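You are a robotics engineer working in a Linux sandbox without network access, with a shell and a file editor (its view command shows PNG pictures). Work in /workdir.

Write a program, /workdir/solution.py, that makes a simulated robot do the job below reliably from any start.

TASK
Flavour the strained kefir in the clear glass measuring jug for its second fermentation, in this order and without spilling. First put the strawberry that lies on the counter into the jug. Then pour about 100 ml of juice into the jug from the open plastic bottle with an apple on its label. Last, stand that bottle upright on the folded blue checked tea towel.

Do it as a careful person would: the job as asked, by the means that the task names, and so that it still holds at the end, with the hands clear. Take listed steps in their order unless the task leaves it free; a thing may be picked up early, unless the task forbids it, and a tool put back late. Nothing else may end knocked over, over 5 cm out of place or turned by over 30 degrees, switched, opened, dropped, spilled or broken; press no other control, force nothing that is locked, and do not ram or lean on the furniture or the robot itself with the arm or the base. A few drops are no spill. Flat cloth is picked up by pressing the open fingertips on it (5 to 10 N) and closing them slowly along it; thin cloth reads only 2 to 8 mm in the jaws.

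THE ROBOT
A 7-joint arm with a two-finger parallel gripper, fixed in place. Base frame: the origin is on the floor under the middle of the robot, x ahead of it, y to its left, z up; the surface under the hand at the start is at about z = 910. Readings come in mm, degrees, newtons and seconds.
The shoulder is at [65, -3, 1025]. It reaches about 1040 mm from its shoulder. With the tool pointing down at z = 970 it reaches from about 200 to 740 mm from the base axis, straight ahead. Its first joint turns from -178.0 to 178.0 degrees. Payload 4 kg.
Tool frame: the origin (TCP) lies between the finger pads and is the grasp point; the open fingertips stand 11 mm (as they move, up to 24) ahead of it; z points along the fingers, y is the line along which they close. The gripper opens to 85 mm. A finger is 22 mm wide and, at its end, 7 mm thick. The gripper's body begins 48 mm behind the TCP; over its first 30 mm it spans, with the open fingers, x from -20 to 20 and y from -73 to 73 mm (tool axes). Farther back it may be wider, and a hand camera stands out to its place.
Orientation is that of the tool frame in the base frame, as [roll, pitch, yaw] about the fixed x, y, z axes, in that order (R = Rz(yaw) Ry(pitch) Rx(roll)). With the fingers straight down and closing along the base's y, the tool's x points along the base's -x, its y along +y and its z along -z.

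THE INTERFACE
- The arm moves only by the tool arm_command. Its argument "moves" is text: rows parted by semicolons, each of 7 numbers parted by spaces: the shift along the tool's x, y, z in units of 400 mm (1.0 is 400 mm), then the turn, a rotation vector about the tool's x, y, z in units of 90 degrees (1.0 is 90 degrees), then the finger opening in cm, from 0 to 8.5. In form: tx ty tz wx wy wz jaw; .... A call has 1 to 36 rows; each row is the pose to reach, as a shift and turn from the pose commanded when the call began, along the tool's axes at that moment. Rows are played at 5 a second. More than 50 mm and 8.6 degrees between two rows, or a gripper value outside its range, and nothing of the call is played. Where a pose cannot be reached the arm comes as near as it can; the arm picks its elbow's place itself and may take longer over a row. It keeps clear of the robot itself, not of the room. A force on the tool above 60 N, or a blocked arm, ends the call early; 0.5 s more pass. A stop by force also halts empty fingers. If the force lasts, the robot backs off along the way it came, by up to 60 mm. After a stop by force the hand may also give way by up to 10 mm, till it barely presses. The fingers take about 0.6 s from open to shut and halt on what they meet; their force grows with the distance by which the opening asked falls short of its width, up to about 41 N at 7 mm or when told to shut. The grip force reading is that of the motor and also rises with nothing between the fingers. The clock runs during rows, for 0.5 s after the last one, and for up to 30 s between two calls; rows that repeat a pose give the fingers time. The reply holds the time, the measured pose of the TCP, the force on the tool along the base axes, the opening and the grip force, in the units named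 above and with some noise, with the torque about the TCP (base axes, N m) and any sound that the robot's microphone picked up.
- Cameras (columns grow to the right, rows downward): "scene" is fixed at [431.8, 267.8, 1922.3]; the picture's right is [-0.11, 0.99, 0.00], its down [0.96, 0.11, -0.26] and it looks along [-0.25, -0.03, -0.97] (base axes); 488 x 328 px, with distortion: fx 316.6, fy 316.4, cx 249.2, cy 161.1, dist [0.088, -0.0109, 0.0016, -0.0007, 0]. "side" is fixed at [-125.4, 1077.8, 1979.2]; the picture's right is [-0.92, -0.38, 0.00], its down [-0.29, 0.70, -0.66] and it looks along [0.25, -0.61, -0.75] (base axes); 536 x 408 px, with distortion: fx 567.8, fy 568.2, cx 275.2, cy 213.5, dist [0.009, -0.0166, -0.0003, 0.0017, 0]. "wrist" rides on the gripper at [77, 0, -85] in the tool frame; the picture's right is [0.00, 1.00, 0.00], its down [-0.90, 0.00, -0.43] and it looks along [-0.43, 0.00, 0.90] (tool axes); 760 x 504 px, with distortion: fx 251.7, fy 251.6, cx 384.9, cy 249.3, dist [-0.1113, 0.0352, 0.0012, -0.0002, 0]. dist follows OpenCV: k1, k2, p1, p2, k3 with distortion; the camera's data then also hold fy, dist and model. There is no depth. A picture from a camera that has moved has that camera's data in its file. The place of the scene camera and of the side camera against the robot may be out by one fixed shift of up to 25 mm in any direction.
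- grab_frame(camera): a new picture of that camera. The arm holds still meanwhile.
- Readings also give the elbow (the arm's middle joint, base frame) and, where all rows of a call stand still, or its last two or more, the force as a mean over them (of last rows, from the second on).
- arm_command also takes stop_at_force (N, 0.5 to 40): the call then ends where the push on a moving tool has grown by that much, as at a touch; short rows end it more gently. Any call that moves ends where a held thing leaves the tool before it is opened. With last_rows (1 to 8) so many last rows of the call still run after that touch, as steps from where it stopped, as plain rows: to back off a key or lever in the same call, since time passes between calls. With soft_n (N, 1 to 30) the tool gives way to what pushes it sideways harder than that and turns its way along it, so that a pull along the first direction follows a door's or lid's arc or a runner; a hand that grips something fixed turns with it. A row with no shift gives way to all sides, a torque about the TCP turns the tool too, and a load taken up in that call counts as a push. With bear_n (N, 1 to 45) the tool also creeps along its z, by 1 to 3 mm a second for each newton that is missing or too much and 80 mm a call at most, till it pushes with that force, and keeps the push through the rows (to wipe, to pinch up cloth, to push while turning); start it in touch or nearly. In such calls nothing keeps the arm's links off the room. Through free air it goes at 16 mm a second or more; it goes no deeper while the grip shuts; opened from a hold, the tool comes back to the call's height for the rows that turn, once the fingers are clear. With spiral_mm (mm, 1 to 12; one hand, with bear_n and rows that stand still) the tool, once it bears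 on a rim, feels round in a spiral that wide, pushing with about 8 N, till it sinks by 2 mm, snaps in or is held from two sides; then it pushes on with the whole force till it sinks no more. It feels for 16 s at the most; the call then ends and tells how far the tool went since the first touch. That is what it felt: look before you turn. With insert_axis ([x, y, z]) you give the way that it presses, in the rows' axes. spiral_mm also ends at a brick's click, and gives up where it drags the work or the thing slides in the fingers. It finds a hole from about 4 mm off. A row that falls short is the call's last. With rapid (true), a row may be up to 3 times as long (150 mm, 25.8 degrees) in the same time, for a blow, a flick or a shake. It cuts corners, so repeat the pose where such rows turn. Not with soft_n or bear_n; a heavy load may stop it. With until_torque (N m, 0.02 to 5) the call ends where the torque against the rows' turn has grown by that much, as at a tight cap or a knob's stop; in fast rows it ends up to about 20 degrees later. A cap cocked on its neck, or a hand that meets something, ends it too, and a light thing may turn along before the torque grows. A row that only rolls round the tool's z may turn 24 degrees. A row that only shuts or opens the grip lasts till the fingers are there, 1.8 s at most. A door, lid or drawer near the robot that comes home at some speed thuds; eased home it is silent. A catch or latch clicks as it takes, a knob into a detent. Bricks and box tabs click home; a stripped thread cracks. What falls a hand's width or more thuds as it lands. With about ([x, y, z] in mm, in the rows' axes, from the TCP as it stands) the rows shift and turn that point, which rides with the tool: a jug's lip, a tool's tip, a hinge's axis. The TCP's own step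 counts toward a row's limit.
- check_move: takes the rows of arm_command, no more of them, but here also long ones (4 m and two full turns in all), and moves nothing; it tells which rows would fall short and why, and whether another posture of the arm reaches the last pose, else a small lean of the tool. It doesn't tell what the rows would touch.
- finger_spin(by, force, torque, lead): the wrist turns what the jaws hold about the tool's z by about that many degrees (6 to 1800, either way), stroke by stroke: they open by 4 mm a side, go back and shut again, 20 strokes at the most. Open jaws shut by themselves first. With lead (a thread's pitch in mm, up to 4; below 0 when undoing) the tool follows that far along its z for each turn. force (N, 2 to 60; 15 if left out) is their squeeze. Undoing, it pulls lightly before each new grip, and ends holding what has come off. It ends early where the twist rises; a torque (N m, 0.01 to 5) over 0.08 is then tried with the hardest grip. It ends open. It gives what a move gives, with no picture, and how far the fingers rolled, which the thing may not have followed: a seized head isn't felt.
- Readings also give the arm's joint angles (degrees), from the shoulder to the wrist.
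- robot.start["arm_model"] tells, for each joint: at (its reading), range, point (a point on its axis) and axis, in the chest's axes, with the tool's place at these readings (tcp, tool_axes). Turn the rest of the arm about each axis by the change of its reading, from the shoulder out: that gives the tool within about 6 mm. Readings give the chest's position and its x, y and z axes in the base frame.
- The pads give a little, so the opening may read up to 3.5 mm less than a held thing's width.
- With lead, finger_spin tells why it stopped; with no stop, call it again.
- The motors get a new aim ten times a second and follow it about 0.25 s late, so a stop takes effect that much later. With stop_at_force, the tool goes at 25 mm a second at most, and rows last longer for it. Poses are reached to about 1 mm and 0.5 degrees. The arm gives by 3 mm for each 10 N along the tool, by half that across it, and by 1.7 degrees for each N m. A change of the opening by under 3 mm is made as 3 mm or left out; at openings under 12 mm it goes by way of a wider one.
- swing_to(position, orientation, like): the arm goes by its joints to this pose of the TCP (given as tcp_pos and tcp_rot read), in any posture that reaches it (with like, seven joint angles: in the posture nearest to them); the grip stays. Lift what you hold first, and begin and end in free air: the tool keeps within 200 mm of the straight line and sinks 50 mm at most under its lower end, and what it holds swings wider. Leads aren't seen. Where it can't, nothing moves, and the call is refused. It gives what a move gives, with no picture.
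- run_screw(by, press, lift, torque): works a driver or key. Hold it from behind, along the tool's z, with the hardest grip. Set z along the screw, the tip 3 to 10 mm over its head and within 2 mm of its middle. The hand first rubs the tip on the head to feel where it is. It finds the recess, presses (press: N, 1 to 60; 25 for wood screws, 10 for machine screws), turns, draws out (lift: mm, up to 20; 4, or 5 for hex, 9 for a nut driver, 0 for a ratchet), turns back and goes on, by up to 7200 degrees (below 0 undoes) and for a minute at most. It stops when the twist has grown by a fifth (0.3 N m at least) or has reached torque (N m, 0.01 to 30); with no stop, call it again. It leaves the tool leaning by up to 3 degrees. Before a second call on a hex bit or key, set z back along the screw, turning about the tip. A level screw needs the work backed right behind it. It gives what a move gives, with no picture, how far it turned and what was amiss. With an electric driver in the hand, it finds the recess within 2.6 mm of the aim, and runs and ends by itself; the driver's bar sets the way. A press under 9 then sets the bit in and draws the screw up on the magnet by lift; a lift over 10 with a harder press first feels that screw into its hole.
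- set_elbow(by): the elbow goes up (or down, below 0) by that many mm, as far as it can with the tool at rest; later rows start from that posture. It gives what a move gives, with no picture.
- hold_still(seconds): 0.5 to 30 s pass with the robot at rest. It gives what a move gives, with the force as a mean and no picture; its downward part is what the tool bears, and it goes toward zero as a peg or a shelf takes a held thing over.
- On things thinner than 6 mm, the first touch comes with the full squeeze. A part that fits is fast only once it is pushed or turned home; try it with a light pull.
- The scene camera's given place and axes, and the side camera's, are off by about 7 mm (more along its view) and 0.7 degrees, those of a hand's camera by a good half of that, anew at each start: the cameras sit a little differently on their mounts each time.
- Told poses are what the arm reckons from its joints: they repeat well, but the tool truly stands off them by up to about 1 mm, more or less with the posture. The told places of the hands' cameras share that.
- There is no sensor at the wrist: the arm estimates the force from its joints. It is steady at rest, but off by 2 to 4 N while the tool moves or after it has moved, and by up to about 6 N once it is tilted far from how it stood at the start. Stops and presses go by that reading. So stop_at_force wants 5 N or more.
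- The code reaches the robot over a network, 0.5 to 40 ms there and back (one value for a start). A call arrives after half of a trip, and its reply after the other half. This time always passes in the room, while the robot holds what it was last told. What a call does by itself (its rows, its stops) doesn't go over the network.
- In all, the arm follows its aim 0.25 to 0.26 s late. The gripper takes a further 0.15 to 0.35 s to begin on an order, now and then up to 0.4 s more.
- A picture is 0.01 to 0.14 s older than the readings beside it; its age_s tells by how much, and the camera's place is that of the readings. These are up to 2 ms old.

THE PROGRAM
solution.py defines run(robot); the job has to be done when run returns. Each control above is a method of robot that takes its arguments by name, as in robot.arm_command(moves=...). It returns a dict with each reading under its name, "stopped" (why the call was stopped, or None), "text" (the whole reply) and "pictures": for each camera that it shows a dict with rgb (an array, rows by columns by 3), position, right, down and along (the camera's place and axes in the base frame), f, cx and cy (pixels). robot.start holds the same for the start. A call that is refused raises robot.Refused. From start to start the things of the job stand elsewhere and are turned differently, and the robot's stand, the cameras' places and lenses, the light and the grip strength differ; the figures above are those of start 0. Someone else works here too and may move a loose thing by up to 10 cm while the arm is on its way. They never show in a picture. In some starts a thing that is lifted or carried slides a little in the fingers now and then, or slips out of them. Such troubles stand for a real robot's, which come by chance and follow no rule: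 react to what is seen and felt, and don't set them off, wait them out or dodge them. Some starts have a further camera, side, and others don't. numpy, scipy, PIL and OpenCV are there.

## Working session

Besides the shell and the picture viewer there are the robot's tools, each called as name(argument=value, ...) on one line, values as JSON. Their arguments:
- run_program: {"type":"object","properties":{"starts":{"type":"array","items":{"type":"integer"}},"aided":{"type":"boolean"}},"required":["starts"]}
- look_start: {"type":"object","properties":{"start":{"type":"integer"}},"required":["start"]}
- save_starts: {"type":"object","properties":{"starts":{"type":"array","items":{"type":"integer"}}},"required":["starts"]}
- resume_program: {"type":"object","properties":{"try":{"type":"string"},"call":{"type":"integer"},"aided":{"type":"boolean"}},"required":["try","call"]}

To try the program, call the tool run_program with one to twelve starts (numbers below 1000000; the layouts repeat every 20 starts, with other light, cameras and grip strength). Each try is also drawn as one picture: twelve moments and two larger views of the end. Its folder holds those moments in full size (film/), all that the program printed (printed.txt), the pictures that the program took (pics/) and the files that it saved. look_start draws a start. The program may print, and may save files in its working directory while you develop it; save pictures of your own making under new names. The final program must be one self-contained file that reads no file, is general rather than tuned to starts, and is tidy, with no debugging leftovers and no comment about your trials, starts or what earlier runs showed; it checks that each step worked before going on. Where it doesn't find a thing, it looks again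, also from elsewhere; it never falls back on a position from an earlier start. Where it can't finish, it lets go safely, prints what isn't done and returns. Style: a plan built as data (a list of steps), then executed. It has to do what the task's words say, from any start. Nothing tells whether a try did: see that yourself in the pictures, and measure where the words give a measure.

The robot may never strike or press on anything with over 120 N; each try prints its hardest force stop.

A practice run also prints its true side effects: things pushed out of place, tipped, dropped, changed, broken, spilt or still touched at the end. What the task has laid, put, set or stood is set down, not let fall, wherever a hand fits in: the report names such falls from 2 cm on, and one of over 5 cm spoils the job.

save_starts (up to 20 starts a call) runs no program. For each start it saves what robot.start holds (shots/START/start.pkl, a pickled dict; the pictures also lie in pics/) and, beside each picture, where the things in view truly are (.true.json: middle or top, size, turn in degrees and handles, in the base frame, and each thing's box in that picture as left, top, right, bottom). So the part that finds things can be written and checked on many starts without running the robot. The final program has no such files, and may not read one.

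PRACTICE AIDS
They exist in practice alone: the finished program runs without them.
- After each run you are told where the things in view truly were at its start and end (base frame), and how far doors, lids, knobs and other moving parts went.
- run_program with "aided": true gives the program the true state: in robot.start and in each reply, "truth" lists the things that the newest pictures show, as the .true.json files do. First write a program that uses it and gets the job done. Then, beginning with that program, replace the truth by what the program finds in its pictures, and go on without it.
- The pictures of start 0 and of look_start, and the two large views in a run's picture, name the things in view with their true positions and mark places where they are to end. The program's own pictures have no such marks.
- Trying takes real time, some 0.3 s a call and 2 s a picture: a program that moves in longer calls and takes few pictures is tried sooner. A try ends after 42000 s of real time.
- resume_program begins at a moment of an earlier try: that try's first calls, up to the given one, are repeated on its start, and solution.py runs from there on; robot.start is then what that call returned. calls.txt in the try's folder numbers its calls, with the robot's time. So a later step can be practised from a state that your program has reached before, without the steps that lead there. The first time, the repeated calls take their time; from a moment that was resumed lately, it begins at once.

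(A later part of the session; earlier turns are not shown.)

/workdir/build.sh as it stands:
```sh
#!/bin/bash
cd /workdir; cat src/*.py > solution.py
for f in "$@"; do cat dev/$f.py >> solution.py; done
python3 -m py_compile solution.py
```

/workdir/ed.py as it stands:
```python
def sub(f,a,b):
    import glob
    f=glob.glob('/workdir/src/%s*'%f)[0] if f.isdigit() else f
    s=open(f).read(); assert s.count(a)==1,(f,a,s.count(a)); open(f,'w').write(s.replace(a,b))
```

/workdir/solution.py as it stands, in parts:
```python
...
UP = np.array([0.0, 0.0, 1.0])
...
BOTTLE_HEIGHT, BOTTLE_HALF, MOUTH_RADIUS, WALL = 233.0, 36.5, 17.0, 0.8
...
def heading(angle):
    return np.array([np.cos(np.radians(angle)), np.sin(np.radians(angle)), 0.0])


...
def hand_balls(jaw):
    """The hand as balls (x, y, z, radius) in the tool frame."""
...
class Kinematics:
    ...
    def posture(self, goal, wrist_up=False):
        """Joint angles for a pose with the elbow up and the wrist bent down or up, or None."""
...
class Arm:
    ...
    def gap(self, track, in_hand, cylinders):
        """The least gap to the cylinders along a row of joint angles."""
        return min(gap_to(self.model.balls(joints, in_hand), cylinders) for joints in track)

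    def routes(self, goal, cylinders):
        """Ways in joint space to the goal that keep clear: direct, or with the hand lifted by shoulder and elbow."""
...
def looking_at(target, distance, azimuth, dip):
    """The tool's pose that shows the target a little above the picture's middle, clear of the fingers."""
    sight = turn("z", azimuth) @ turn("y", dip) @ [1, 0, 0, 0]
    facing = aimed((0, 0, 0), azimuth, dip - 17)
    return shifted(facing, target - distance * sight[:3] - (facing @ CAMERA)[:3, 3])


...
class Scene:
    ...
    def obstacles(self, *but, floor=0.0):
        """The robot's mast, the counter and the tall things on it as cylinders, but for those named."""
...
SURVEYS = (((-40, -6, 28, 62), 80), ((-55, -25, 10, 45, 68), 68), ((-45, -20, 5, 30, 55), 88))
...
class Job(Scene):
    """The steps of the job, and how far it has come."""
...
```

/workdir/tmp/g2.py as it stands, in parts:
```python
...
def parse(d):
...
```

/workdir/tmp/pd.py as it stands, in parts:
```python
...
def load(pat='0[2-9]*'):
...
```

```bash
cd /workdir && cat src/35* src/40*; ./build.sh; python3 - <<'EOF'
import ast,re
s=open('/workdir/solution.py').read(); t=ast.parse(s)
names=set()
for n in ast.walk(t):
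    if isinstance(n,(ast.FunctionDef,ast.ClassDef)): names.add(n.name)
    if isinstance(n,ast.Name) and isinstance(n.ctx,ast.Store): names.add(n.id)
    if isinstance(n,ast.Attribute) and isinstance(n.ctx,ast.Store): names.add(n.attr)
    if isinstance(n,ast.arg): names.add(n.arg)
    if isinstance(n,ast.alias): names.add(n.name)
print('once:',[n for n in names if len(re.findall(r'\b%s\b'%n,s))<2])
print('long:',[i for i,l in enumerate(s.split('\n')) if len(l)>120], len(s.split('\n')))
EOF
```

```text
def matches(first, second, counter):
    """Pixels of two views that show the same spots of the counter's speckle."""
    patch = Patch((first.place + second.place) / 2, 560, 2.0, counter)
    maps, both = [], True
    for view in (first, second):
        light, seen = patch.lifted(view, view.light, 0)
        maps.append(light - cv2.GaussianBlur(light, (0, 0), 5))
        both = both & seen & patch.within(view.place, 1.5 * (view.place[2] - counter))
    half, slack = 16, 14
    both = cv2.erode(both.astype(np.uint8), np.ones((2 * half + 9, 2 * half + 9)))
    here, there = [], []
    for row, column in itertools.product(range(half + slack, len(both) - half - slack, 24), repeat=2):
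        if not both[row, column]:
            continue
        spot, area = (image[row - size:row + size + 1, column - size:column + size + 1]
                      for image, size in zip(maps, (half, half + slack)))
        place, likeness = summit(cv2.matchTemplate(area, spot, cv2.TM_CCOEFF_NORMED))
        if likeness > 0.65 and np.abs(place - slack).max() < slack - 1:
            here.append(patch.at(row, column))
            there.append(patch.at(*(place - slack + (row, column))))
    return first.project(np.reshape(here, (-1, 3))), second.project(np.reshape(there, (-1, 3)))


def calibrate(rig, views):
    """Sets the rig so that the views agree on the counter."""
    pairs, hues = [], []
    for first, second in itertools.combinations(views, 2):
        here, there = matches(first, second, rig.counter)
        if len(here) > 4:
            pairs.append((first.told, first.straightened(here), second.told, second.straightened(there)))
            hues.append(cv2.remap(cv2.blur(first.ratios, (9, 9)), here[None].astype(np.float32), None, 0)[0])
    if not pairs:
        raise Setback("the counter is not in view")

    def unpack(x):
        return pose(x[:3], Rotation.from_rotvec(x[3:6], degrees=True).as_matrix()), NOMINAL_COUNTER + x[6]

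    def on_counter(frame, rays, height):
        rays = rays @ frame[:3, :3].T
        return frame[:2, 3] + rays[:, :2] * ((height - frame[2, 3]) / rays[:, 2:])

    def misfit(x):
        mount, height = unpack(x)
        gaps = [on_counter(first @ mount, here, height) - on_counter(second @ mount, there, height)
                for first, here, second, there in pairs]
        return np.concatenate([*(gap.ravel() for gap in gaps), np.tile(x / [4, 4, 4, 0.5, 0.5, 0.5, 1], 12)])

    rough = least_squares(misfit, np.zeros(7), loss="soft_l1").x
    rig.mount, rig.counter = unpack(least_squares(misfit, rough, loss="cauchy").x)
    rig.hue = np.median(np.vstack(hues), axis=0)


# ---------------------------------------------------------------- finding the things

Thing = namedtuple("Thing", "place yaw")


def pooled(views, patch, scores):
    """The views' scores over a patch as one: a view counts where it sees the counter steeply."""
    total, weight = 0.0, 0.0
    for view in views:
        steep = ramp(unit(view.place - patch.points)[..., 2], 0.35, 0.85)
        share = steep * patch.spread(patch.lifted(view, view.light, KEFIR_HEIGHT)[1], patch.band(0, 30)[0])
        if share.max() > 0.05:
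            total, weight = total + share * scores(view, patch), weight + share
    return np.where(patch.wanted, total / np.maximum(weight, 0.25 if len(views) == 1 else 1.3), 0.0)


def berry_scores(view, patch):
    """A red spot of a strawberry's size with nothing red round it."""
    red, seen = patch.lifted(view, ramp(view.red, 0.45, 0.9), BERRY_MIDDLE)
    return patch.mean(red, seen, 0, 14) - 2 * patch.mean(red, seen, 29, 38)


def find_berry(views, patch):
    """The middle of the red outline, and the direction to the green leaves or, if they are hidden, from the tip."""
    place, score = patch.peak(pooled(views, patch, berry_scores))
    close = Patch(place, 45, 0.5, place[2])
    view = max(views, key=lambda view: berry_scores(view, close)[90, 90] * unit(view.place - place)[2] ** 2)
    red, seen = close.lifted(view, view.red, BERRY_MIDDLE)
    seen &= close.within(place, 34)
    parts = cv2.connectedComponents((seen & (red > 0.55)).astype(np.uint8))[1]
    sizes = np.bincount(parts[parts > 0], minlength=1)
    if score < 0.25 or sizes.max() * close.step ** 2 < 250:
        return None
    body = close.points[parts == np.argmax(sizes)][:, :2]
    outline = cv2.convexHull(body.astype(np.float32))[:, 0]
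    moments = cv2.moments(outline)
    middle = np.array([moments["m10"], moments["m01"]]) / moments["m00"]
    green = close.lifted(view, ramp(view.yellow - view.red, 0.3, 0.7) * (view.red < -0.15), BERRY_MIDDLE)[0] * seen
    if green.sum() > 8:
        stalk = np.tensordot(green, close.points[..., :2], 2) / green.sum() - body.mean(axis=0)
    else:
        stalk = middle - max(outline, key=lambda corner: apart(corner, middle))
    return Thing(np.append(middle, place[2]), bearing(stalk))


def towel_scores(view, patch):
    """A blue area of the towel's size with nothing blue round it."""
    blue, seen = patch.lifted(view, ramp(-view.warm, 0.75, 1.05), TOWEL_HEIGHT)
    return patch.mean(blue, seen, 0, 90) - patch.mean(blue, seen, 120, 140)


def find_towel(views, patch):
    """The square of the towel's size that covers most of the blue and none of the counter."""
    place, score = patch.peak(pooled(views, patch, towel_scores))
    if score < 0.2:
        return None
    close = Patch(place, 180, 2.0, place[2])

    def cloth(view, area):
        cool, seen = area.lifted(view, ramp(-view.warm, 0.2, 0.7), TOWEL_HEIGHT - 3)
        return seen * (cool - 0.5)

    evidence, fits = pooled(views, close, cloth), []
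    for yaw in range(0, 90, 3):
        square = np.zeros((121, 121), np.float32)
        cv2.fillConvexPoly(square, np.round(cv2.boxPoints(((60, 60), (TOWEL_SIDE / 2,) * 2, yaw))).astype(int), 1)
        fits.append((*close.peak(close.spread(evidence, square / square.sum())), yaw))
    place, score, yaw = max(fits, key=lambda fit: fit[1])
    return Thing(place, yaw) if score > 0.15 else None


def jug_scores(view, patch, rise=0.0):
    """The dark disc of the kefir, with the rings of the glass rim above it."""
    level, radius = KEFIR_HEIGHT + rise, KEFIR_RADIUS + rise / 7
    light, seen = patch.lifted(view, view.light - np.median(view.light[view.free > 0]), level)
    darker = patch.mean(light, seen, radius + 3, radius + 12) - patch.mean(light, seen, radius - 16, radius - 2)
    disc = patch.roundness(view, level, radius - 2, radius + 2, 1)
    rim = patch.roundness(view, JUG_HEIGHT - 4, JUG_RADIUS - 10, JUG_RADIUS, 2)
    grey = patch.mean(*patch.lifted(view, label_colour(view), level), 0, radius)
    return (np.minimum(disc, 2.5 * rim) + 1.5 * np.minimum(rim, disc) + 0.5 * np.clip(darker, 0, 0.35)
            - shortfall(0.3 - grey, 0))


def find_jug(views, patch, rise=0.0):
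    place, score = patch.peak(pooled(views, patch, lambda view, area: jug_scores(view, area, rise)))
    return Thing(place, 0.0) if score > 0.62 else None


def bottle_scores(view, patch):
    """The yellow ring at the neck, with the white label under it."""
    yellow, seen = patch.lifted(view, ring_colour(view), RING_HEIGHT)
    ring = patch.mean(yellow, seen, RING_RADIUS - 3, RING_RADIUS + 1) - np.maximum(
        patch.mean(yellow, seen, 0, RING_RADIUS - 9), patch.mean(yellow, seen, RING_RADIUS + 5, RING_RADIUS + 11))
    white, seen = patch.lifted(view, label_colour(view), LABEL_TOP - 10)
    label = patch.mean(white, seen, BOTTLE_HALF - 1, BOTTLE_HALF + 5) - patch.mean(white, seen, 0, 20)
    return ring + 0.3 * label


def ring_colour(view):
    return ramp(view.yellow - np.abs(view.red), -0.1, 0.7)


def label_colour(view):
    return ramp(-view.warm, 0.1, 0.45)


def juice_colour(view):
    return ramp(view.red, -0.05, 0.15) * ramp(view.red - view.yellow, -0.35, -0.1)


def contrast(view, image, places, points, offsets):
    """For each place, an image's mean at the points round it less its mean at these points shifted by the offsets."""
    values, seen = view.sample(image, places[:, None] + np.vstack([points, *(points + o for o in offsets)]))
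    values, seen = (a.reshape(len(places), -1, len(points)) for a in (values, seen))
    return ((values[:, 0] - values[:, 1:].mean(axis=1)) * seen.all(axis=1)).mean(axis=1)


def bottle_yaw(view, place):
    """How the square outline of the juice is turned round a place, or None where that is not plain."""
    patch = Patch(place, 70, 1.0, place[2])
    juice, seen = patch.lifted(view, cv2.GaussianBlur(juice_colour(view) - label_colour(view), (0, 0), 1), LABEL_TOP)
    juice = cv2.GaussianBlur(juice, (0, 0), 2)
    slope, outward = cv2.Sobel(juice, -1, 1, 0) + 1j * cv2.Sobel(juice, -1, 0, 1), (patch.points - place) @ [1, 1j, 0]
    weights = np.abs(slope) ** 2 * seen * patch.within(place, 62) * ((slope * outward.conj()).real < 0)
    fourfold = seen.mean() ** 2 * (weights * np.exp(4j * np.angle(slope))).sum() / (weights.sum() + 1)
    return np.angle(fourfold, deg=True) / 4 if abs(fourfold) > 0.28 else None


def label_outline(wall, camera):
    """Points on the sides and the foot of the label as a camera sees it, and the ways out of it from there."""
    sight = np.angle(((wall - camera) @ [1, 1j, 0]) / (-camera @ [1, 1j, 0]))
    across = heading(bearing(camera) - 90)
    front = wall[np.argsort(np.linalg.norm(wall - camera, axis=1))[:24:2]] + LABEL_BOTTOM * UP
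    sides = [wall[end] + height * UP for end in (np.argmax(sight), np.argmin(sight))
             for height in np.linspace(LABEL_BOTTOM + 10, LABEL_TOP - 5, 12)]
    return np.vstack([sides, front]), np.repeat([across, -across, -2 * UP], 12, axis=0)


def track_bottle(view, near, reach):
    """The bottle where it stands within reach of a known place, or None.

    It is told by its ring and the top edge of its label, and from low down by the label's whole outline.
    Its turn only shows from above.
    """
    yellow, white = ring_colour(view), label_colour(view)
    low = 1 - ramp(view.place[2] - near.place[2], BOTTLE_HEIGHT, BOTTLE_HEIGHT + 70)
    ring = circle(RING_RADIUS - 0.5, 32)
    wall = carry(turn("z", near.yaw), bottle_wall(0, circle(1, 72)))
    place = near.place
    for half, step, slack in ((reach, 2.5, 4.0), (4, 0.5, 2.5)):
        patch = Patch(place, half, step, place[2])
        places, up, out = patch.points.reshape(-1, 3), (3 + slack) * UP, ring * (slack + 1) / 20
        steep = ramp(unit(view.place - places - RING_HEIGHT * UP)[:, 2], 0.75, 0.9)
        outline, outward = label_outline(wall, view.place - place)
        scores = (contrast(view, yellow, places, ring + RING_HEIGHT * UP, [up, -up, out])
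                  + steep * contrast(view, yellow, places, ring + RING_HEIGHT * UP, [out, -out])
                  + contrast(view, white, places, wall + (LABEL_TOP - slack) * UP, [2 * slack * UP])
                  + 0.7 * low * contrast(view, white, places, outline - slack * outward, [2 * slack * outward]))
        place, score = patch.peak(scores.reshape(patch.wanted.shape))
    yaw = bottle_yaw(view, place) if low < 0.7 else None
    return Thing(place, yaw or near.yaw) if score > 0.22 + 0.2 * low else None


def find_bottle(views, patch):
    place, score = patch.peak(pooled(views, patch, bottle_scores))
    aslant = sorted(views, key=lambda view: abs(unit(view.place - place - LABEL_TOP * UP)[2] - 0.8))
    fits = (track_bottle(view, Thing(place, 0.0), 15) for view in aslant)
    return next(filter(None, fits), None) if score > 0.1 else None


FINDERS = {"bottle": find_bottle, "jug": find_jug, "towel": find_towel, "strawberry": find_berry}

once: ['numpy']
long: [] 1488
```

```bash
cd /workdir && python3 - <<'EOF'
from ed import sub
sub('70','''            print(f"Done: the strawberry and about {job.poured:.0f} ml of juice are in the jug, "
                  "and the bottle stands on the towel.")''','''            print(f"Done: the strawberry is in the jug, about {job.poured:.0f} ml of juice are poured, "
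                  "and the bottle stands on the towel.")''')
EOF
./build.sh && tail -32 solution.py && grep -c "print(" solution.py && grep -n "open(\|import " solution.py && md5sum solution.py && cp solution.py final_v1.py
```

```text
PLAN = [
    Step("find the things", Job.survey, lambda job: not job.missing(), 5),
    Step("pick up the strawberry", Job.pick_berry, lambda job: job.berry_in_jug or job.carried == "strawberry", 8),
    Step("put the strawberry into the jug", Job.put_berry, lambda job: job.berry_in_jug, 8),
    Step("pick up the bottle", Job.take_bottle, lambda job: job.bottle_on_towel or job.carried == "bottle", 8),
    Step("pour the juice", Job.pour, lambda job: job.poured > JUICE_WANTED - JUICE_SLACK, 6),
    Step("stand the bottle on the towel", Job.stand_bottle, lambda job: job.bottle_on_towel, 6),
]


def run(robot):
    """Always works on the first step that is not done, so that a setback leads back to the step that mends it."""
    job, tries = Job(robot), Counter()
    while True:
        step = next((step for step in PLAN if not step.done(job)), None)
        if step is None:
            print(f"Done: the strawberry is in the jug, about {job.poured:.0f} ml of juice are poured, "
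                  "and the bottle stands on the towel.")
            return
        if tries[step.task] == step.tries:
            break
        tries[step.task] += 1
        try:
            step.action(job)
        except (Setback, robot.Refused) as trouble:
            print(f"Trying to {step.task}: {trouble}.")
            job.recover(trouble)
    try:
        job.let_go()
    except (Setback, robot.Refused) as trouble:
        print(f"Trying to let go: {trouble}.")
    print("Not done: " + "; ".join(step.task for step in PLAN if not step.done(job)) + ".")
4
5:import contextlib
6:import copy
7:import itertools
8:from collections import Counter, namedtuple
10:import cv2
11:import numpy as np
12:from scipy.optimize import least_squares
13:from scipy.spatial.transform import Rotation
f9cb12f389582bd5c729e39644e7dc8c  solution.py
```

run_program(starts=[210,211,212,213,214,215,216,217,218,219])

```text
start 210: the program ran to its end; ended at 167 s after 110 calls; force stops 0; side effects: none; picture: runs/035_start210/film.png
truly, at the start (base frame, mm): strawberry middle [586.0, 95.0, 925.0], turned 165.0 degrees; glass measuring jug middle [568.0, 434.0, 958.0], turned 131.0 degrees; apple juice bottle middle [600.0, 215.0, 1026.0], turned 67.0 degrees; folded tea towel middle [203.0, 559.0, 918.0], turned -65.0 degrees
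truly, at the end (base frame, mm): strawberry middle [599.0, 439.0, 957.0], turned -148.0 degrees; glass measuring jug middle [568.0, 434.0, 958.0], turned 131.0 degrees; apple juice bottle middle [206.0, 558.0, 1043.0], turned 118.0 degrees; folded tea towel middle [203.0, 559.0, 918.0], turned -65.0 degrees; small glass bowl middle [325.0, 778.0, 939.0], turned -45.0 degrees; kitchen scale tare button middle [174.0, 811.0, 929.0], slid to -0.0 (shut 0.0, open 2.0)
truly, parts that move: right middle cupboard door turns from 0 (shut) to 108 (open) degrees: 0 at the start, 0 to 0 on the way, 0 at the end; kitchen scale tare button slides from 0 (shut) to 2 (open) mm: -0 at the start, -0 to -0 on the way, -0 at the end; top left unit drawer slides from 0 (shut) to 475 (open) mm: 0 at the start, 0 to 0 on the way, 0 at the end
Done: the strawberry is in the jug, about 101 ml of juice are poured, and the bottle stands on the towel.

start 211: the program ran to its end; ended at 4 s after 5 calls; force stops 0; side effects: none; picture: runs/035_start211/film.png
truly, at the start (base frame, mm): strawberry middle [599.0, -288.0, 925.0], turned -27.0 degrees; glass measuring jug middle [574.0, -76.0, 958.0], turned -83.0 degrees; apple juice bottle middle [506.0, -325.0, 1026.0], turned 169.0 degrees; folded tea towel middle [454.0, 331.0, 918.0], turned -89.0 degrees
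truly, at the end (base frame, mm): strawberry middle [599.0, -288.0, 925.0], turned -27.0 degrees; glass measuring jug middle [574.0, -76.0, 958.0], turned -83.0 degrees; apple juice bottle middle [506.0, -325.0, 1026.0], turned 169.0 degrees; folded tea towel middle [454.0, 331.0, 918.0], turned -89.0 degrees
Trying to find the things: no free way for the arm.
Trying to find the things: no free way for the arm.
Trying to find the things: no free way for the arm.
Trying to find the things: no free way for the arm.
Trying to find the things: no free way for the arm.
Not done: find the things; pick up the strawberry; put the strawberry into the jug; pick up the bottle; pour the juice; stand the bottle on the towel.

start 212: the program ran to its end; ended at 163 s after 104 calls; force stops 0; side effects: none; picture: runs/035_start212/film.png
truly, at the start (base frame, mm): strawberry middle [367.0, 237.0, 925.0], turned 76.0 degrees; glass measuring jug middle [412.0, 448.0, 958.0], turned -148.0 degrees; apple juice bottle middle [642.0, -35.0, 1026.0], turned 21.0 degrees; folded tea towel middle [159.0, 617.0, 918.0], turned -159.0 degrees
truly, at the end (base frame, mm): strawberry middle [433.0, 477.0, 961.0], turned 62.0 degrees; glass measuring jug middle [412.0, 448.0, 958.0], turned -148.0 degrees; apple juice bottle middle [161.0, 610.0, 1043.0], turned -163.0 degrees; folded tea towel middle [159.0, 617.0, 918.0], turned -159.0 degrees; kitchen scale tare button middle [245.0, 741.0, 929.0], slid to -0.0 (shut 0.0, open 2.0); small glass bowl middle [396.0, 707.0, 939.0], turned -45.0 degrees; kitchen scale middle [261.0, 842.0, 919.0], turned -42.0 degrees
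truly, parts that move: left middle cupboard door turns from 0 (shut) to 108 (open) degrees: 0 at the start, 0 to 0 on the way, 0 at the end; kitchen scale tare button slides from 0 (shut) to 2 (open) mm: -0 at the start, -0 to -0 on the way, -0 at the end; dial turns from 0 (shut) to 355 (open) degrees: 0 at the start, 0 to 0 on the way, 0 at the end; top left unit drawer slides from 0 (shut) to 475 (open) mm: 0 at the start, 0 to 0 on the way, 0 at the end; kettle switch turns from 0 (shut) to 14 (open) degrees: 0 at the start, 0 to 0 on the way, 0 at the end; second left unit drawer slides from 0 (shut) to 475 (open) mm: 0 at the start, 0 to 0 on the way, 0 at the end
Done: the strawberry is in the jug, about 99 ml of juice are poured, and the bottle stands on the towel.

start 213: the program ran to its end; ended at 156 s after 101 calls; force stops 0; side effects: none; picture: runs/035_start213/film.png
truly, at the start (base frame, mm): strawberry middle [606.0, -8.0, 925.0], turned 120.0 degrees; glass measuring jug middle [314.0, 517.0, 958.0], turned 166.0 degrees; apple juice bottle middle [575.0, 185.0, 1026.0], turned -115.0 degrees; folded tea towel middle [94.0, 633.0, 918.0], turned 152.0 degrees
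truly, at the end (base frame, mm): strawberry middle [311.0, 534.0, 960.0], turned -129.0 degrees; glass measuring jug middle [314.0, 517.0, 958.0], turned 166.0 degrees; apple juice bottle middle [91.0, 631.0, 1043.0], turned 26.0 degrees; folded tea towel middle [94.0, 633.0, 918.0], turned 152.0 degrees; kitchen scale tare button middle [210.0, 776.0, 929.0], slid to -0.0 (shut 0.0, open 2.0); small glass bowl middle [361.0, 742.0, 939.0], turned -45.0 degrees; kitchen scale middle [226.0, 877.0, 919.0], turned -42.0 degrees
truly, parts that move: right unit drawer slides from 0 (shut) to 475 (open) mm: 0 at the start, 0 to 0 on the way, 0 at the end; right middle cupboard door turns from 0 (shut) to 108 (open) degrees: 0 at the start, 0 to 0 on the way, 0 at the end; kitchen scale tare button slides from 0 (shut) to 2 (open) mm: -0 at the start, -0 to -0 on the way, -0 at the end; dial turns from 0 (shut) to 355 (open) degrees: 0 at the start, 0 to 0 on the way, 0 at the end; top left unit drawer slides from 0 (shut) to 475 (open) mm: 0 at the start, 0 to 0 on the way, 0 at the end; kettle switch turns from 0 (shut) to 14 (open) degrees: 0 at the start, 0 to 0 on the way, 0 at the end; second left unit drawer slides from 0 (shut) to 475 (open) mm: 0 at the start, 0 to 0 on the way, 0 at the end
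Done: the strawberry is in the jug, about 98 ml of juice are poured, and the bottle stands on the towel.

start 214: the program ran to its end; ended at 147 s after 101 calls; force stops 0; side effects: none; picture: runs/035_start214/film.png
truly, at the start (base frame, mm): strawberry middle [567.0, 127.0, 925.0], turned -13.0 degrees; glass measuring jug middle [484.0, 314.0, 958.0], turned -163.0 degrees; apple juice bottle middle [730.0, 139.0, 1026.0], turned -68.0 degrees; folded tea towel middle [308.0, 486.0, 918.0], turned 14.0 degrees
truly, at the end (base frame, mm): strawberry middle [472.0, 323.0, 961.0], turned 54.0 degrees; glass measuring jug middle [484.0, 314.0, 958.0], turned -163.0 degrees; apple juice bottle middle [310.0, 488.0, 1043.0], turned 16.0 degrees; folded tea towel middle [308.0, 486.0, 918.0], turned 14.0 degrees; small glass bowl middle [396.0, 707.0, 939.0], turned -45.0 degrees; kitchen scale tare button middle [245.0, 741.0, 929.0], slid to -0.0 (shut 0.0, open 2.0)
truly, parts that move: right middle cupboard door turns from 0 (shut) to 108 (open) degrees: 0 at the start, 0 to 0 on the way, 0 at the end; right unit drawer slides from 0 (shut) to 475 (open) mm: 0 at the start, 0 to 0 on the way, 0 at the end; kitchen scale tare button slides from 0 (shut) to 2 (open) mm: -0 at the start, -0 to -0 on the way, -0 at the end
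Done: the strawberry is in the jug, about 100 ml of juice are poured, and the bottle stands on the towel.

start 215: the program ran to its end; ended at 160 s after 103 calls; force stops 0; side effects: none; picture: runs/035_start215/film.png
truly, at the start (base frame, mm): strawberry middle [529.0, 238.0, 925.0], turned -125.0 degrees; glass measuring jug middle [429.0, 554.0, 958.0], turned 147.0 degrees; apple juice bottle middle [540.0, 92.0, 1026.0], turned 4.0 degrees; folded tea towel middle [351.0, 299.0, 918.0], turned 133.0 degrees
truly, at the end (base frame, mm): strawberry middle [431.0, 575.0, 958.0], turned -125.0 degrees; glass measuring jug middle [429.0, 554.0, 958.0], turned 147.0 degrees; apple juice bottle middle [352.0, 297.0, 1043.0], turned 9.0 degrees; folded tea towel middle [351.0, 299.0, 918.0], turned 133.0 degrees
truly, parts that move: kitchen scale tare button slides from 0 (shut) to 2 (open) mm: -0 at the start, -0 to -0 on the way, -0 at the end
Done: the strawberry is in the jug, about 99 ml of juice are poured, and the bottle stands on the towel.

start 216: the program ran to its end; ended at 249 s after 154 calls; force stops 0; side effects: none; picture: runs/035_start216/film.png
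truly, at the start (base frame, mm): strawberry middle [316.0, 248.0, 925.0], turned -147.0 degrees; glass measuring jug middle [519.0, 298.0, 958.0], turned 44.0 degrees; apple juice bottle middle [561.0, 125.0, 1026.0], turned -61.0 degrees; folded tea towel middle [232.0, 359.0, 918.0], turned -32.0 degrees
truly, at the end (base frame, mm): strawberry middle [499.0, 307.0, 956.0], turned -147.0 degrees; glass measuring jug middle [519.0, 298.0, 958.0], turned 44.0 degrees; apple juice bottle middle [232.0, 358.0, 1043.0], turned -58.0 degrees; folded tea towel middle [232.0, 359.0, 918.0], turned -32.0 degrees
truly, parts that move: left middle cupboard door turns from 0 (shut) to 108 (open) degrees: 0 at the start, 0 to 0 on the way, 0 at the end; kitchen scale tare button slides from 0 (shut) to 2 (open) mm: -0 at the start, -0 to -0 on the way, -0 at the end
Trying to pour the juice: the jug is no longer where it was.
Trying to find the things: no free way for the arm.
Done: the strawberry is in the jug, about 102 ml of juice are poured, and the bottle stands on the towel.

start 217: the program ran to its end; ended at 151 s after 99 calls; force stops 0; side effects: none; picture: runs/035_start217/film.png
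truly, at the start (base frame, mm): strawberry middle [530.0, 77.0, 925.0], turned 61.0 degrees; glass measuring jug middle [413.0, 347.0, 958.0], turned 13.0 degrees; apple juice bottle middle [700.0, 96.0, 1026.0], turned 74.0 degrees; folded tea towel middle [237.0, 482.0, 918.0], turned -65.0 degrees
truly, at the end (base frame, mm): strawberry middle [421.0, 359.0, 959.0], turned 124.0 degrees; glass measuring jug middle [413.0, 347.0, 958.0], turned 14.0 degrees; apple juice bottle middle [239.0, 477.0, 1043.0], turned 96.0 degrees; folded tea towel middle [237.0, 481.0, 918.0], turned -65.0 degrees; small glass bowl middle [361.0, 742.0, 939.0], turned -45.0 degrees
truly, parts that move: kitchen scale tare button slides from 0 (shut) to 2 (open) mm: -0 at the start, -0 to -0 on the way, -0 at the end
Done: the strawberry is in the jug, about 100 ml of juice are poured, and the bottle stands on the towel.

start 218: the program ran to its end; ended at 154 s after 101 calls; force stops 0; side effects: none; picture: runs/035_start218/film.png
truly, at the start (base frame, mm): strawberry middle [701.0, 212.0, 925.0], turned 166.0 degrees; glass measuring jug middle [585.0, 367.0, 958.0], turned 142.0 degrees; apple juice bottle middle [735.0, -63.0, 1026.0], turned 159.0 degrees; folded tea towel middle [216.0, 485.0, 918.0], turned 80.0 degrees
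truly, at the end (base frame, mm): strawberry middle [623.0, 359.0, 959.0], turned -114.0 degrees; glass measuring jug middle [585.0, 367.0, 958.0], turned 142.0 degrees; apple juice bottle middle [219.0, 486.0, 1043.0], turned -67.0 degrees; folded tea towel middle [216.0, 485.0, 918.0], turned 80.0 degrees; small glass bowl middle [396.0, 707.0, 939.0], turned -45.0 degrees; kitchen scale tare button middle [245.0, 741.0, 929.0], slid to -0.0 (shut 0.0, open 2.0)
truly, parts that move: right unit drawer slides from 0 (shut) to 475 (open) mm: 0 at the start, 0 to 0 on the way, 0 at the end; top left unit drawer slides from 0 (shut) to 475 (open) mm: 0 at the start, 0 to 0 on the way, 0 at the end; kitchen scale tare button slides from 0 (shut) to 2 (open) mm: -0 at the start, -0 to -0 on the way, -0 at the end
Done: the strawberry is in the jug, about 102 ml of juice are poured, and the bottle stands on the towel.

start 219: the program ran to its end; ended at 155 s after 101 calls; force stops 0; side effects: none; picture: runs/035_start219/film.png
truly, at the start (base frame, mm): strawberry middle [500.0, 226.0, 925.0], turned -108.0 degrees; glass measuring jug middle [395.0, 358.0, 958.0], turned 131.0 degrees; apple juice bottle middle [590.0, 41.0, 1026.0], turned -107.0 degrees; folded tea towel middle [195.0, 571.0, 918.0], turned 60.0 degrees
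truly, at the end (base frame, mm): strawberry middle [408.0, 372.0, 960.0], turned -54.0 degrees; glass measuring jug middle [395.0, 358.0, 958.0], turned 131.0 degrees; apple juice bottle middle [199.0, 572.0, 1043.0], turned -74.0 degrees; folded tea towel middle [195.0, 572.0, 918.0], turned 60.0 degrees; small glass bowl middle [290.0, 742.0, 939.0], turned -45.0 degrees; kitchen scale tare button middle [139.0, 776.0, 929.0], slid to -0.0 (shut 0.0, open 2.0); white plastic strainer middle [496.0, 698.0, 919.0], turned -45.0 degrees
truly, parts that move: right unit drawer slides from 0 (shut) to 475 (open) mm: 0 at the start, 0 to 0 on the way, 0 at the end; top left unit drawer slides from 0 (shut) to 475 (open) mm: 0 at the start, 0 to 0 on the way, 0 at the end; dial turns from 0 (shut) to 355 (open) degrees: 0 at the start, 0 to 0 on the way, 0 at the end; kitchen scale tare button slides from 0 (shut) to 2 (open) mm: -0 at the start, -0 to -0 on the way, -0 at the end
Done: the strawberry is in the jug, about 99 ml of juice are poured, and the bottle stands on the towel.
```

```bash
cd /workdir; cat runs/035_start211/calls.txt; ls runs/035_start211/pics; cat runs/035_start216/calls.txt | tr '\n' ';' | cut -c1-5000; ls runs/035_start216/pics | tr '\n' ' '
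```

```text
1 1.3 s arm_command
2 2.0 s arm_command
3 2.7 s arm_command
4 3.4 s arm_command
5 4.2 s arm_command
000_scene.json
000_scene.png
000_side.json
000_side.png
000_wrist.json
000_wrist.png
1 2.7 s swing_to;2 5.3 s swing_to;3 8.0 s swing_to;4 10.7 s swing_to;5 10.7 s grab_frame;6 12.9 s swing_to;7 13.0 s grab_frame;8 15.3 s swing_to;9 15.3 s grab_frame;10 17.5 s swing_to;11 17.6 s grab_frame;12 24.0 s arm_command;13 25.9 s swing_to;14 27.8 s swing_to;15 27.8 s grab_frame;16 30.7 s swing_to;17 31.5 s arm_command;18 31.5 s grab_frame;19 33.1 s arm_command;20 33.1 s grab_frame;21 34.8 s arm_command;22 35.9 s arm_command;23 37.2 s arm_command;24 39.4 s arm_command;25 42.0 s swing_to;26 42.8 s arm_command;27 42.8 s grab_frame;28 44.4 s arm_command;29 44.5 s grab_frame;30 46.5 s arm_command;31 47.6 s arm_command;32 50.0 s arm_command;33 50.0 s grab_frame;34 51.6 s arm_command;35 53.8 s swing_to;36 56.0 s swing_to;37 57.2 s swing_to;38 57.3 s grab_frame;39 61.1 s swing_to;40 64.3 s swing_to;41 67.3 s swing_to;42 68.0 s arm_command;43 68.1 s grab_frame;44 69.8 s arm_command;45 69.8 s grab_frame;46 71.1 s arm_command;47 71.1 s grab_frame;48 73.1 s arm_command;49 73.2 s grab_frame;50 75.2 s arm_command;51 76.4 s arm_command;52 76.4 s grab_frame;53 77.7 s arm_command;54 79.8 s arm_command;55 79.8 s grab_frame;56 85.5 s arm_command;57 85.5 s grab_frame;58 91.7 s arm_command;59 91.7 s grab_frame;60 97.8 s arm_command;61 97.9 s grab_frame;62 99.0 s hold_still;63 108.9 s arm_command;64 108.9 s grab_frame;65 113.7 s arm_command;66 113.8 s grab_frame;67 116.0 s arm_command;68 117.2 s arm_command;69 118.7 s arm_command;70 122.0 s arm_command;71 124.2 s arm_command;72 127.4 s swing_to;73 130.6 s swing_to;74 133.8 s swing_to;75 133.8 s grab_frame;76 135.7 s swing_to;77 135.7 s grab_frame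;78 137.9 s swing_to;79 138.0 s grab_frame;80 138.8 s arm_command;81 140.8 s swing_to;82 142.9 s swing_to;83 143.0 s grab_frame;84 145.0 s swing_to;85 145.1 s grab_frame;86 147.1 s swing_to;87 147.1 s grab_frame;88 149.0 s swing_to;89 149.0 s grab_frame;90 151.1 s swing_to;91 151.1 s grab_frame;92 153.3 s arm_command;93 155.7 s swing_to;94 158.0 s swing_to;95 158.0 s grab_frame;96 162.2 s swing_to;97 165.1 s swing_to;98 167.9 s swing_to;99 168.6 s arm_command;100 168.7 s grab_frame;101 171.4 s arm_command;102 171.5 s grab_frame;103 174.0 s arm_command;104 174.0 s grab_frame;105 176.0 s arm_command;106 176.0 s grab_frame;107 178.0 s arm_command;108 180.2 s arm_command;109 180.3 s grab_frame;110 181.3 s arm_command;111 183.6 s arm_command;112 183.6 s grab_frame;113 188.0 s arm_command;114 188.0 s grab_frame;115 191.5 s arm_command;116 192.5 s hold_still;117 193.6 s hold_still;118 194.6 s hold_still;119 195.6 s hold_still;120 196.4 s arm_command;121 197.4 s hold_still;122 198.4 s hold_still;123 199.4 s hold_still;124 200.2 s arm_command;125 201.2 s hold_still;126 202.3 s hold_still;127 203.3 s hold_still;128 204.0 s arm_command;129 205.1 s hold_still;130 206.1 s hold_still;131 207.1 s hold_still;132 208.2 s hold_still;133 209.2 s hold_still;134 209.9 s arm_command;135 211.0 s hold_still;136 212.0 s hold_still;137 213.1 s hold_still;138 214.1 s hold_still;139 215.1 s hold_still;140 217.5 s arm_command;141 220.4 s arm_command;142 222.9 s hold_still;143 222.9 s grab_frame;144 229.9 s arm_command;145 230.0 s grab_frame;146 234.3 s arm_command;147 234.4 s grab_frame;148 238.5 s arm_command;149 238.5 s grab_frame;150 242.1 s arm_command;151 243.8 s arm_command;152 247.1 s arm_command;153 249.3 s arm_command;154 249.3 s grab_frame;
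000_scene.json 000_scene.png 000_side.json 000_side.png 000_wrist.json 000_wrist.png 007_wrist.json 007_wrist.png 009_wrist.json 009_wrist.png 011_wrist.json 011_wrist.png 014_wrist.json 014_wrist.png 019_wrist.json 019_wrist.png 023_wrist.json 023_wrist.png 025_wrist.json 025_wrist.png 034_wrist.json 034_wrist.png 036_wrist.json 036_wrist.png 041_wrist.json 041_wrist.png 047_wrist.json 047_wrist.png 054_wrist.json 054_wrist.png 056_wrist.json 056_wrist.png 058_wrist.json 058_wrist.png 061_wrist.json 061_wrist.png 064_wrist.json 064_wrist.png 068_wrist.json 068_wrist.png 071_wrist.json 071_wrist.png 074_wrist.json 074_wrist.png 077_wrist.json 077_wrist.png 081_wrist.json 081_wrist.png 083_wrist.json 083_wrist.png 095_wrist.json 095_wrist.png 097_wrist.json 097_wrist.png 099_wrist.json 099_wrist.png 104_wrist.json 104_wrist.png 106_wrist.json 106_wrist.png 108_wrist.json 108_wrist.png 110_wrist.json 110_wrist.png 113_wrist.json 113_wrist.png 117_wrist.json 117_wrist.png 123_wrist.json 123_wrist.png 126_wrist.json 126_wrist.png 128_wrist.json 128_wrist.png 130_wrist.json 130_wrist.png 133_wrist.json 133_wrist.png 137_wrist.json 137_wrist.png 139_wrist.json 139_wrist.png 171_wrist.json 171_wrist.png 174_wrist.json 174_wrist.png 176_wrist.json 176_wrist.png 178_wrist.json 178_wrist.png 184_wrist.json 184_wrist.png 
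```

View /workdir/runs/035_start211/film.png

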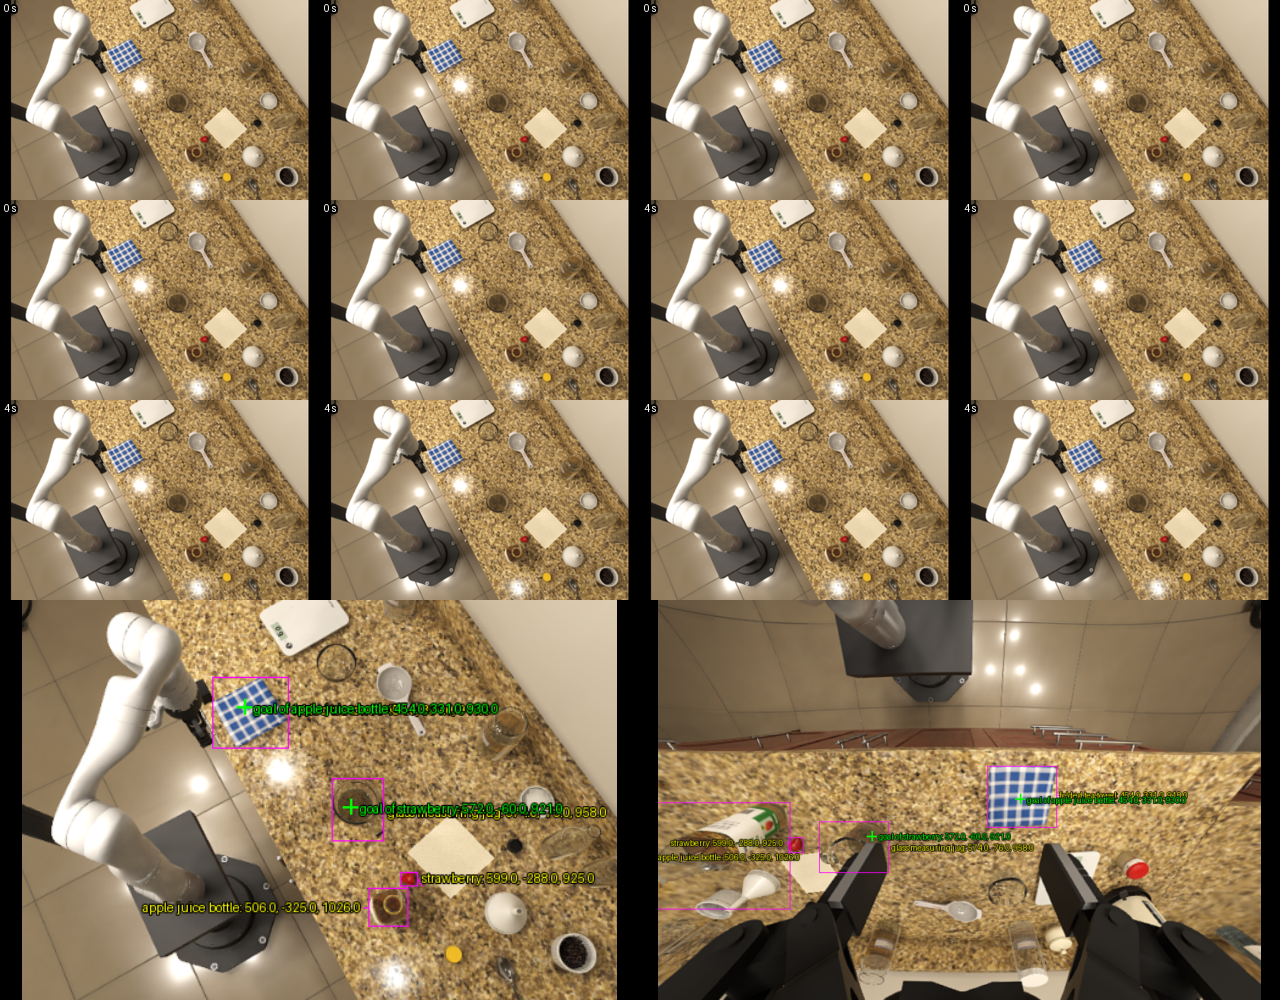

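View /workdir/runs/035_start216/film.png

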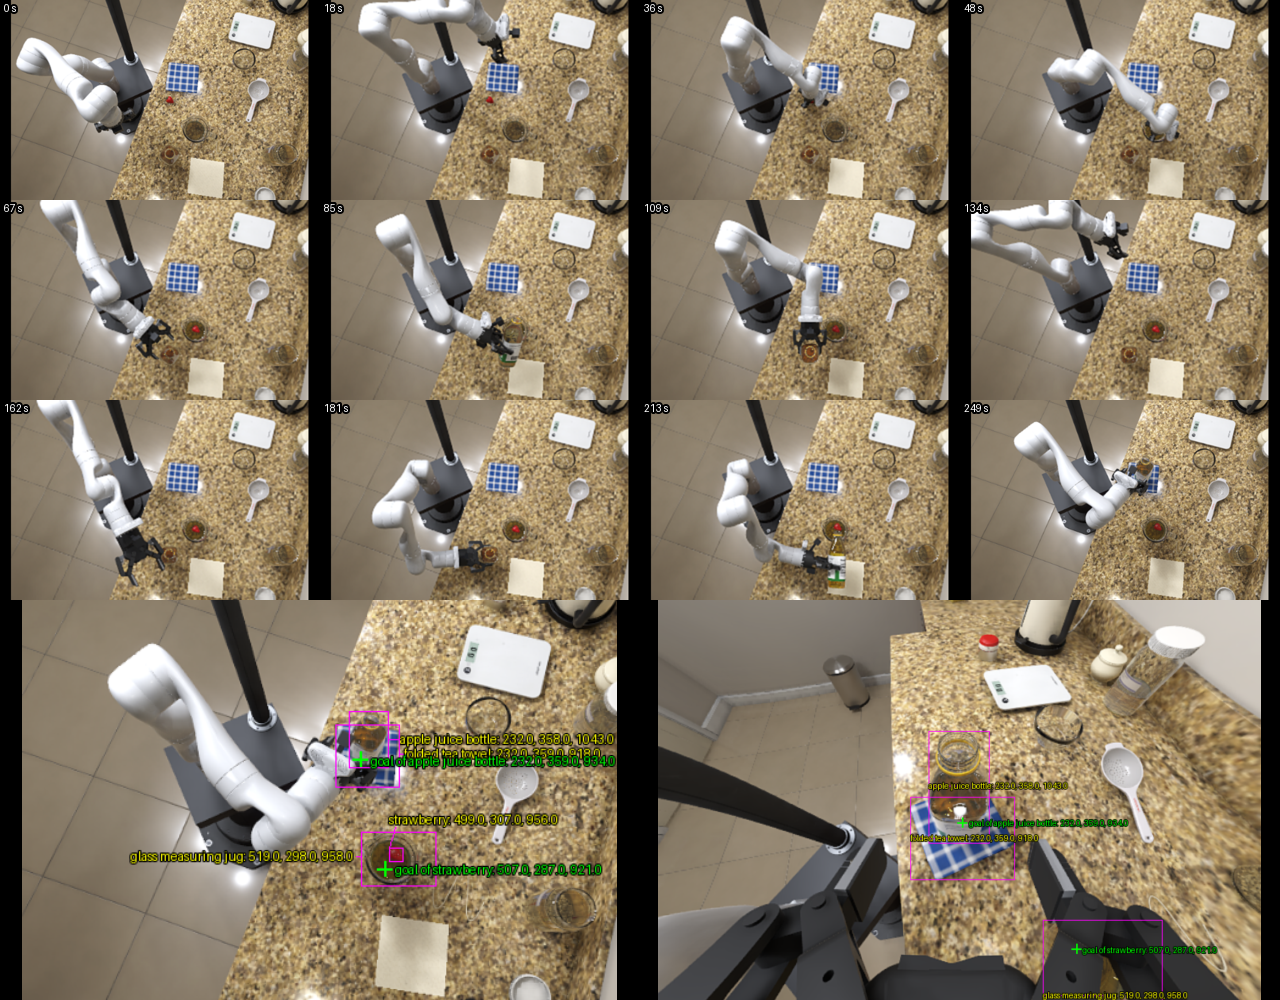

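save_starts(starts=[211,216])

```text
shots/211: start.pkl, pics/000_scene.true.json, pics/000_wrist.true.json, pics/000_side.true.json
shots/216: start.pkl, pics/000_scene.true.json, pics/000_wrist.true.json, pics/000_side.true.json
```

```bash
cd /workdir && cat > tmp/r1.py <<'EOF'
import pickle,sys,numpy as np
exec(open('/workdir/solution.py').read())
np.set_printoptions(precision=1,suppress=True,linewidth=170)
for s in sys.argv[1:]:
    st=pickle.load(open(f'/workdir/shots/{s}/start.pkl','rb'))
    print(s,{k:st[k] for k in ('tcp_pos','tcp_rot','joint angles','chest position','elbow')}, st['arm_model']['range'])
    class R: start=st
    job=Job(R)
    for azs,dip in SURVEYS:
        for az in azs:
            target=job.model.base+500*heading(az)+910*UP
            q=job.model.posture(looking_at(target,500,az,dip))
            rs=[list(itertools.islice(job.arm.routes(q,c),3)) for c in (job.obstacles(floor=BOTTLE_HEIGHT),job.obstacles())]
            print(az,dip,q,[len(r) for r in rs],'ends',[round(job.arm.gap([j],hand_balls(85),c)) for c in (job.obstacles(floor=BOTTLE_HEIGHT),job.obstacles()) for j in (job.arm.joints,q)])
EOF
python3 tmp/r1.py 211 216 11
```

```text
211 {'tcp_pos': [322.6, 192.9, 1277.3], 'tcp_rot': [-179.9, 0.0, 180.0], 'joint angles': [35.9, 6.4, -0.3, 56.4, 0.1, 117.3, 143.9], 'chest position': [-0.1, 0.0, 1024.7], 'elbow': [101.1, 23.2, 1442.9]} [[-175.0, 175.0], [-126.0, 126.0], [-175.0, 175.0], [2.0, 145.0], [-175.0, 175.0], [-117.0, 117.0], [-175.0, 175.0]]
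-40 80 [-40.4  -6.3  -0.1  73.   -0.1  86.3   0.3] [0, 0] ends [104, 53, 104, 53]
-6 80 [-6.4 -6.3 -0.1 73.  -0.1 86.3  0.3] [0, 0] ends [104, 73, 104, 73]
28 80 [27.6 -6.3 -0.1 73.  -0.1 86.3  0.3] [0, 0] ends [104, 99, 104, 99]
62 80 [61.6 -6.3 -0.1 73.  -0.1 86.3  0.3] [0, 0] ends [104, 73, 104, 73]
-55 68 [-55.7 -26.4  -0.   98.3  -0.5  69.2   0.7] [0, 0] ends [104, -92, 104, -92]
-25 68 [-25.7 -26.4  -0.   98.3  -0.5  69.2   0.7] [0, 0] ends [104, -5, 104, -5]
10 68 [  9.3 -26.4  -0.   98.3  -0.5  69.2   0.7] [0, 0] ends [104, 78, 104, 78]
45 68 [ 44.3 -26.4  -0.   98.3  -0.5  69.2   0.7] [0, 0] ends [104, 93, 104, 93]
68 68 [ 67.3 -26.4  -0.   98.3  -0.5  69.2   0.7] [0, 0] ends [104, 60, 104, 60]
-45 88 [-45.2   8.7   0.   51.5  -0.1 100.8   0.2] [0, 0] ends [104, 149, 104, 159]
-20 88 [-20.2   8.7   0.   51.5  -0.1 100.8   0.2] [0, 0] ends [104, 149, 104, 152]
5 88 [  4.8   8.7   0.   51.5  -0.1 100.8   0.2] [0, 0] ends [104, 136, 104, 136]
30 88 [ 29.8   8.7   0.   51.5  -0.1 100.8   0.2] [0, 0] ends [104, 114, 104, 114]
55 88 [ 54.8   8.7   0.   51.5  -0.1 100.8   0.2] [0, 0] ends [104, 87, 104, 87]
216 {'tcp_pos': [376.2, -7.3, 1217.0], 'tcp_rot': [179.9, 0.0, -179.8], 'joint angles': [106.9, -22.0, 74.2, 74.9, 22.4, 109.9, 154.2], 'chest position': [-0.0, -0.1, 1024.7], 'elbow': [114.1, -143.0, 1417.0]} [[-175.0, 175.0], [-126.0, 126.0], [-175.0, 175.0], [2.0, 145.0], [-175.0, 175.0], [-117.0, 117.0], [-175.0, 175.0]]
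-40 80 [-40.4  -6.3  -0.1  72.9  -0.1  86.4   0.3] [3, 3] ends [63, 53, 245, 53]
-6 80 [-6.4 -6.3 -0.1 72.9 -0.1 86.4  0.3] [3, 3] ends [63, 73, 245, 73]
28 80 [27.6 -6.3 -0.1 72.9 -0.1 86.4  0.3] [3, 3] ends [63, 99, 245, 99]
62 80 [61.6 -6.3 -0.1 72.9 -0.1 86.4  0.3] [3, 3] ends [63, 73, 245, 73]
-55 68 [-55.8 -26.4  -0.   98.2  -0.5  69.2   0.7] [0, 0] ends [63, -92, 245, -92]
-25 68 [-25.8 -26.4  -0.   98.2  -0.5  69.2   0.7] [0, 0] ends [63, -5, 245, -5]
10 68 [  9.2 -26.4  -0.   98.2  -0.5  69.2   0.7] [3, 3] ends [63, 78, 245, 78]
45 68 [ 44.2 -26.4  -0.   98.2  -0.5  69.2   0.7] [3, 3] ends [63, 93, 245, 93]
68 68 [ 67.2 -26.4  -0.   98.2  -0.5  69.2   0.7] [3, 3] ends [63, 60, 245, 60]
-45 88 [-45.2   8.8   0.   51.4  -0.1 100.8   0.2] [3, 3] ends [63, 149, 245, 159]
-20 88 [-20.2   8.8   0.   51.4  -0.1 100.8   0.2] [3, 3] ends [63, 149, 245, 152]
5 88 [  4.8   8.8   0.   51.4  -0.1 100.8   0.2] [3, 3] ends [63, 137, 245, 137]
30 88 [ 29.8   8.8   0.   51.4  -0.1 100.8   0.2] [3, 3] ends [63, 114, 245, 114]
55 88 [ 54.8   8.8   0.   51.4  -0.1 100.8   0.2] [3, 3] ends [63, 87, 245, 87]
11 {'tcp_pos': [272.0, -260.3, 1217.1], 'tcp_rot': [180.0, 0.0, 180.0], 'joint angles': [-28.7, 4.1, 25.1, 71.1, -1.8, 105.2, -126.7], 'chest position': [-0.1, -0.0, 1024.9], 'elbow': [85.9, -21.0, 1444.2]} [[-175.0, 175.0], [-126.0, 126.0], [-175.0, 175.0], [2.0, 145.0], [-175.0, 175.0], [-117.0, 117.0], [-175.0, 175.0]]
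-40 80 [-40.4  -6.3  -0.1  73.   -0.1  86.3   0.3] [3, 3] ends [63, 53, 127, 53]
-6 80 [-6.4 -6.3 -0.1 73.  -0.1 86.3  0.3] [3, 3] ends [63, 73, 127, 73]
28 80 [27.6 -6.3 -0.1 73.  -0.1 86.3  0.3] [3, 3] ends [63, 99, 127, 99]
62 80 [61.6 -6.3 -0.1 73.  -0.1 86.3  0.3] [3, 3] ends [63, 73, 127, 73]
-55 68 [-55.8 -26.4  -0.   98.3  -0.5  69.2   0.7] [0, 0] ends [63, -92, 127, -92]
-25 68 [-25.8 -26.4  -0.   98.3  -0.5  69.2   0.7] [0, 0] ends [63, -6, 127, -6]
10 68 [  9.2 -26.4  -0.   98.3  -0.5  69.2   0.7] [3, 3] ends [63, 78, 127, 78]
45 68 [ 44.2 -26.4  -0.   98.3  -0.5  69.2   0.7] [3, 3] ends [63, 93, 127, 93]
68 68 [ 67.2 -26.4  -0.   98.3  -0.5  69.2   0.7] [3, 3] ends [63, 60, 127, 60]
-45 88 [-45.2   8.7   0.   51.7  -0.1 100.7   0.2] [3, 3] ends [63, 148, 127, 158]
-20 88 [-20.2   8.7   0.   51.7  -0.1 100.7   0.2] [3, 3] ends [63, 148, 127, 151]
5 88 [  4.8   8.7   0.   51.7  -0.1 100.7   0.2] [3, 3] ends [63, 136, 127, 136]
30 88 [ 29.8   8.7   0.   51.7  -0.1 100.7   0.2] [3, 3] ends [63, 114, 127, 114]
55 88 [ 54.8   8.7   0.   51.7  -0.1 100.7   0.2] [3, 3] ends [63, 87, 127, 87]
```

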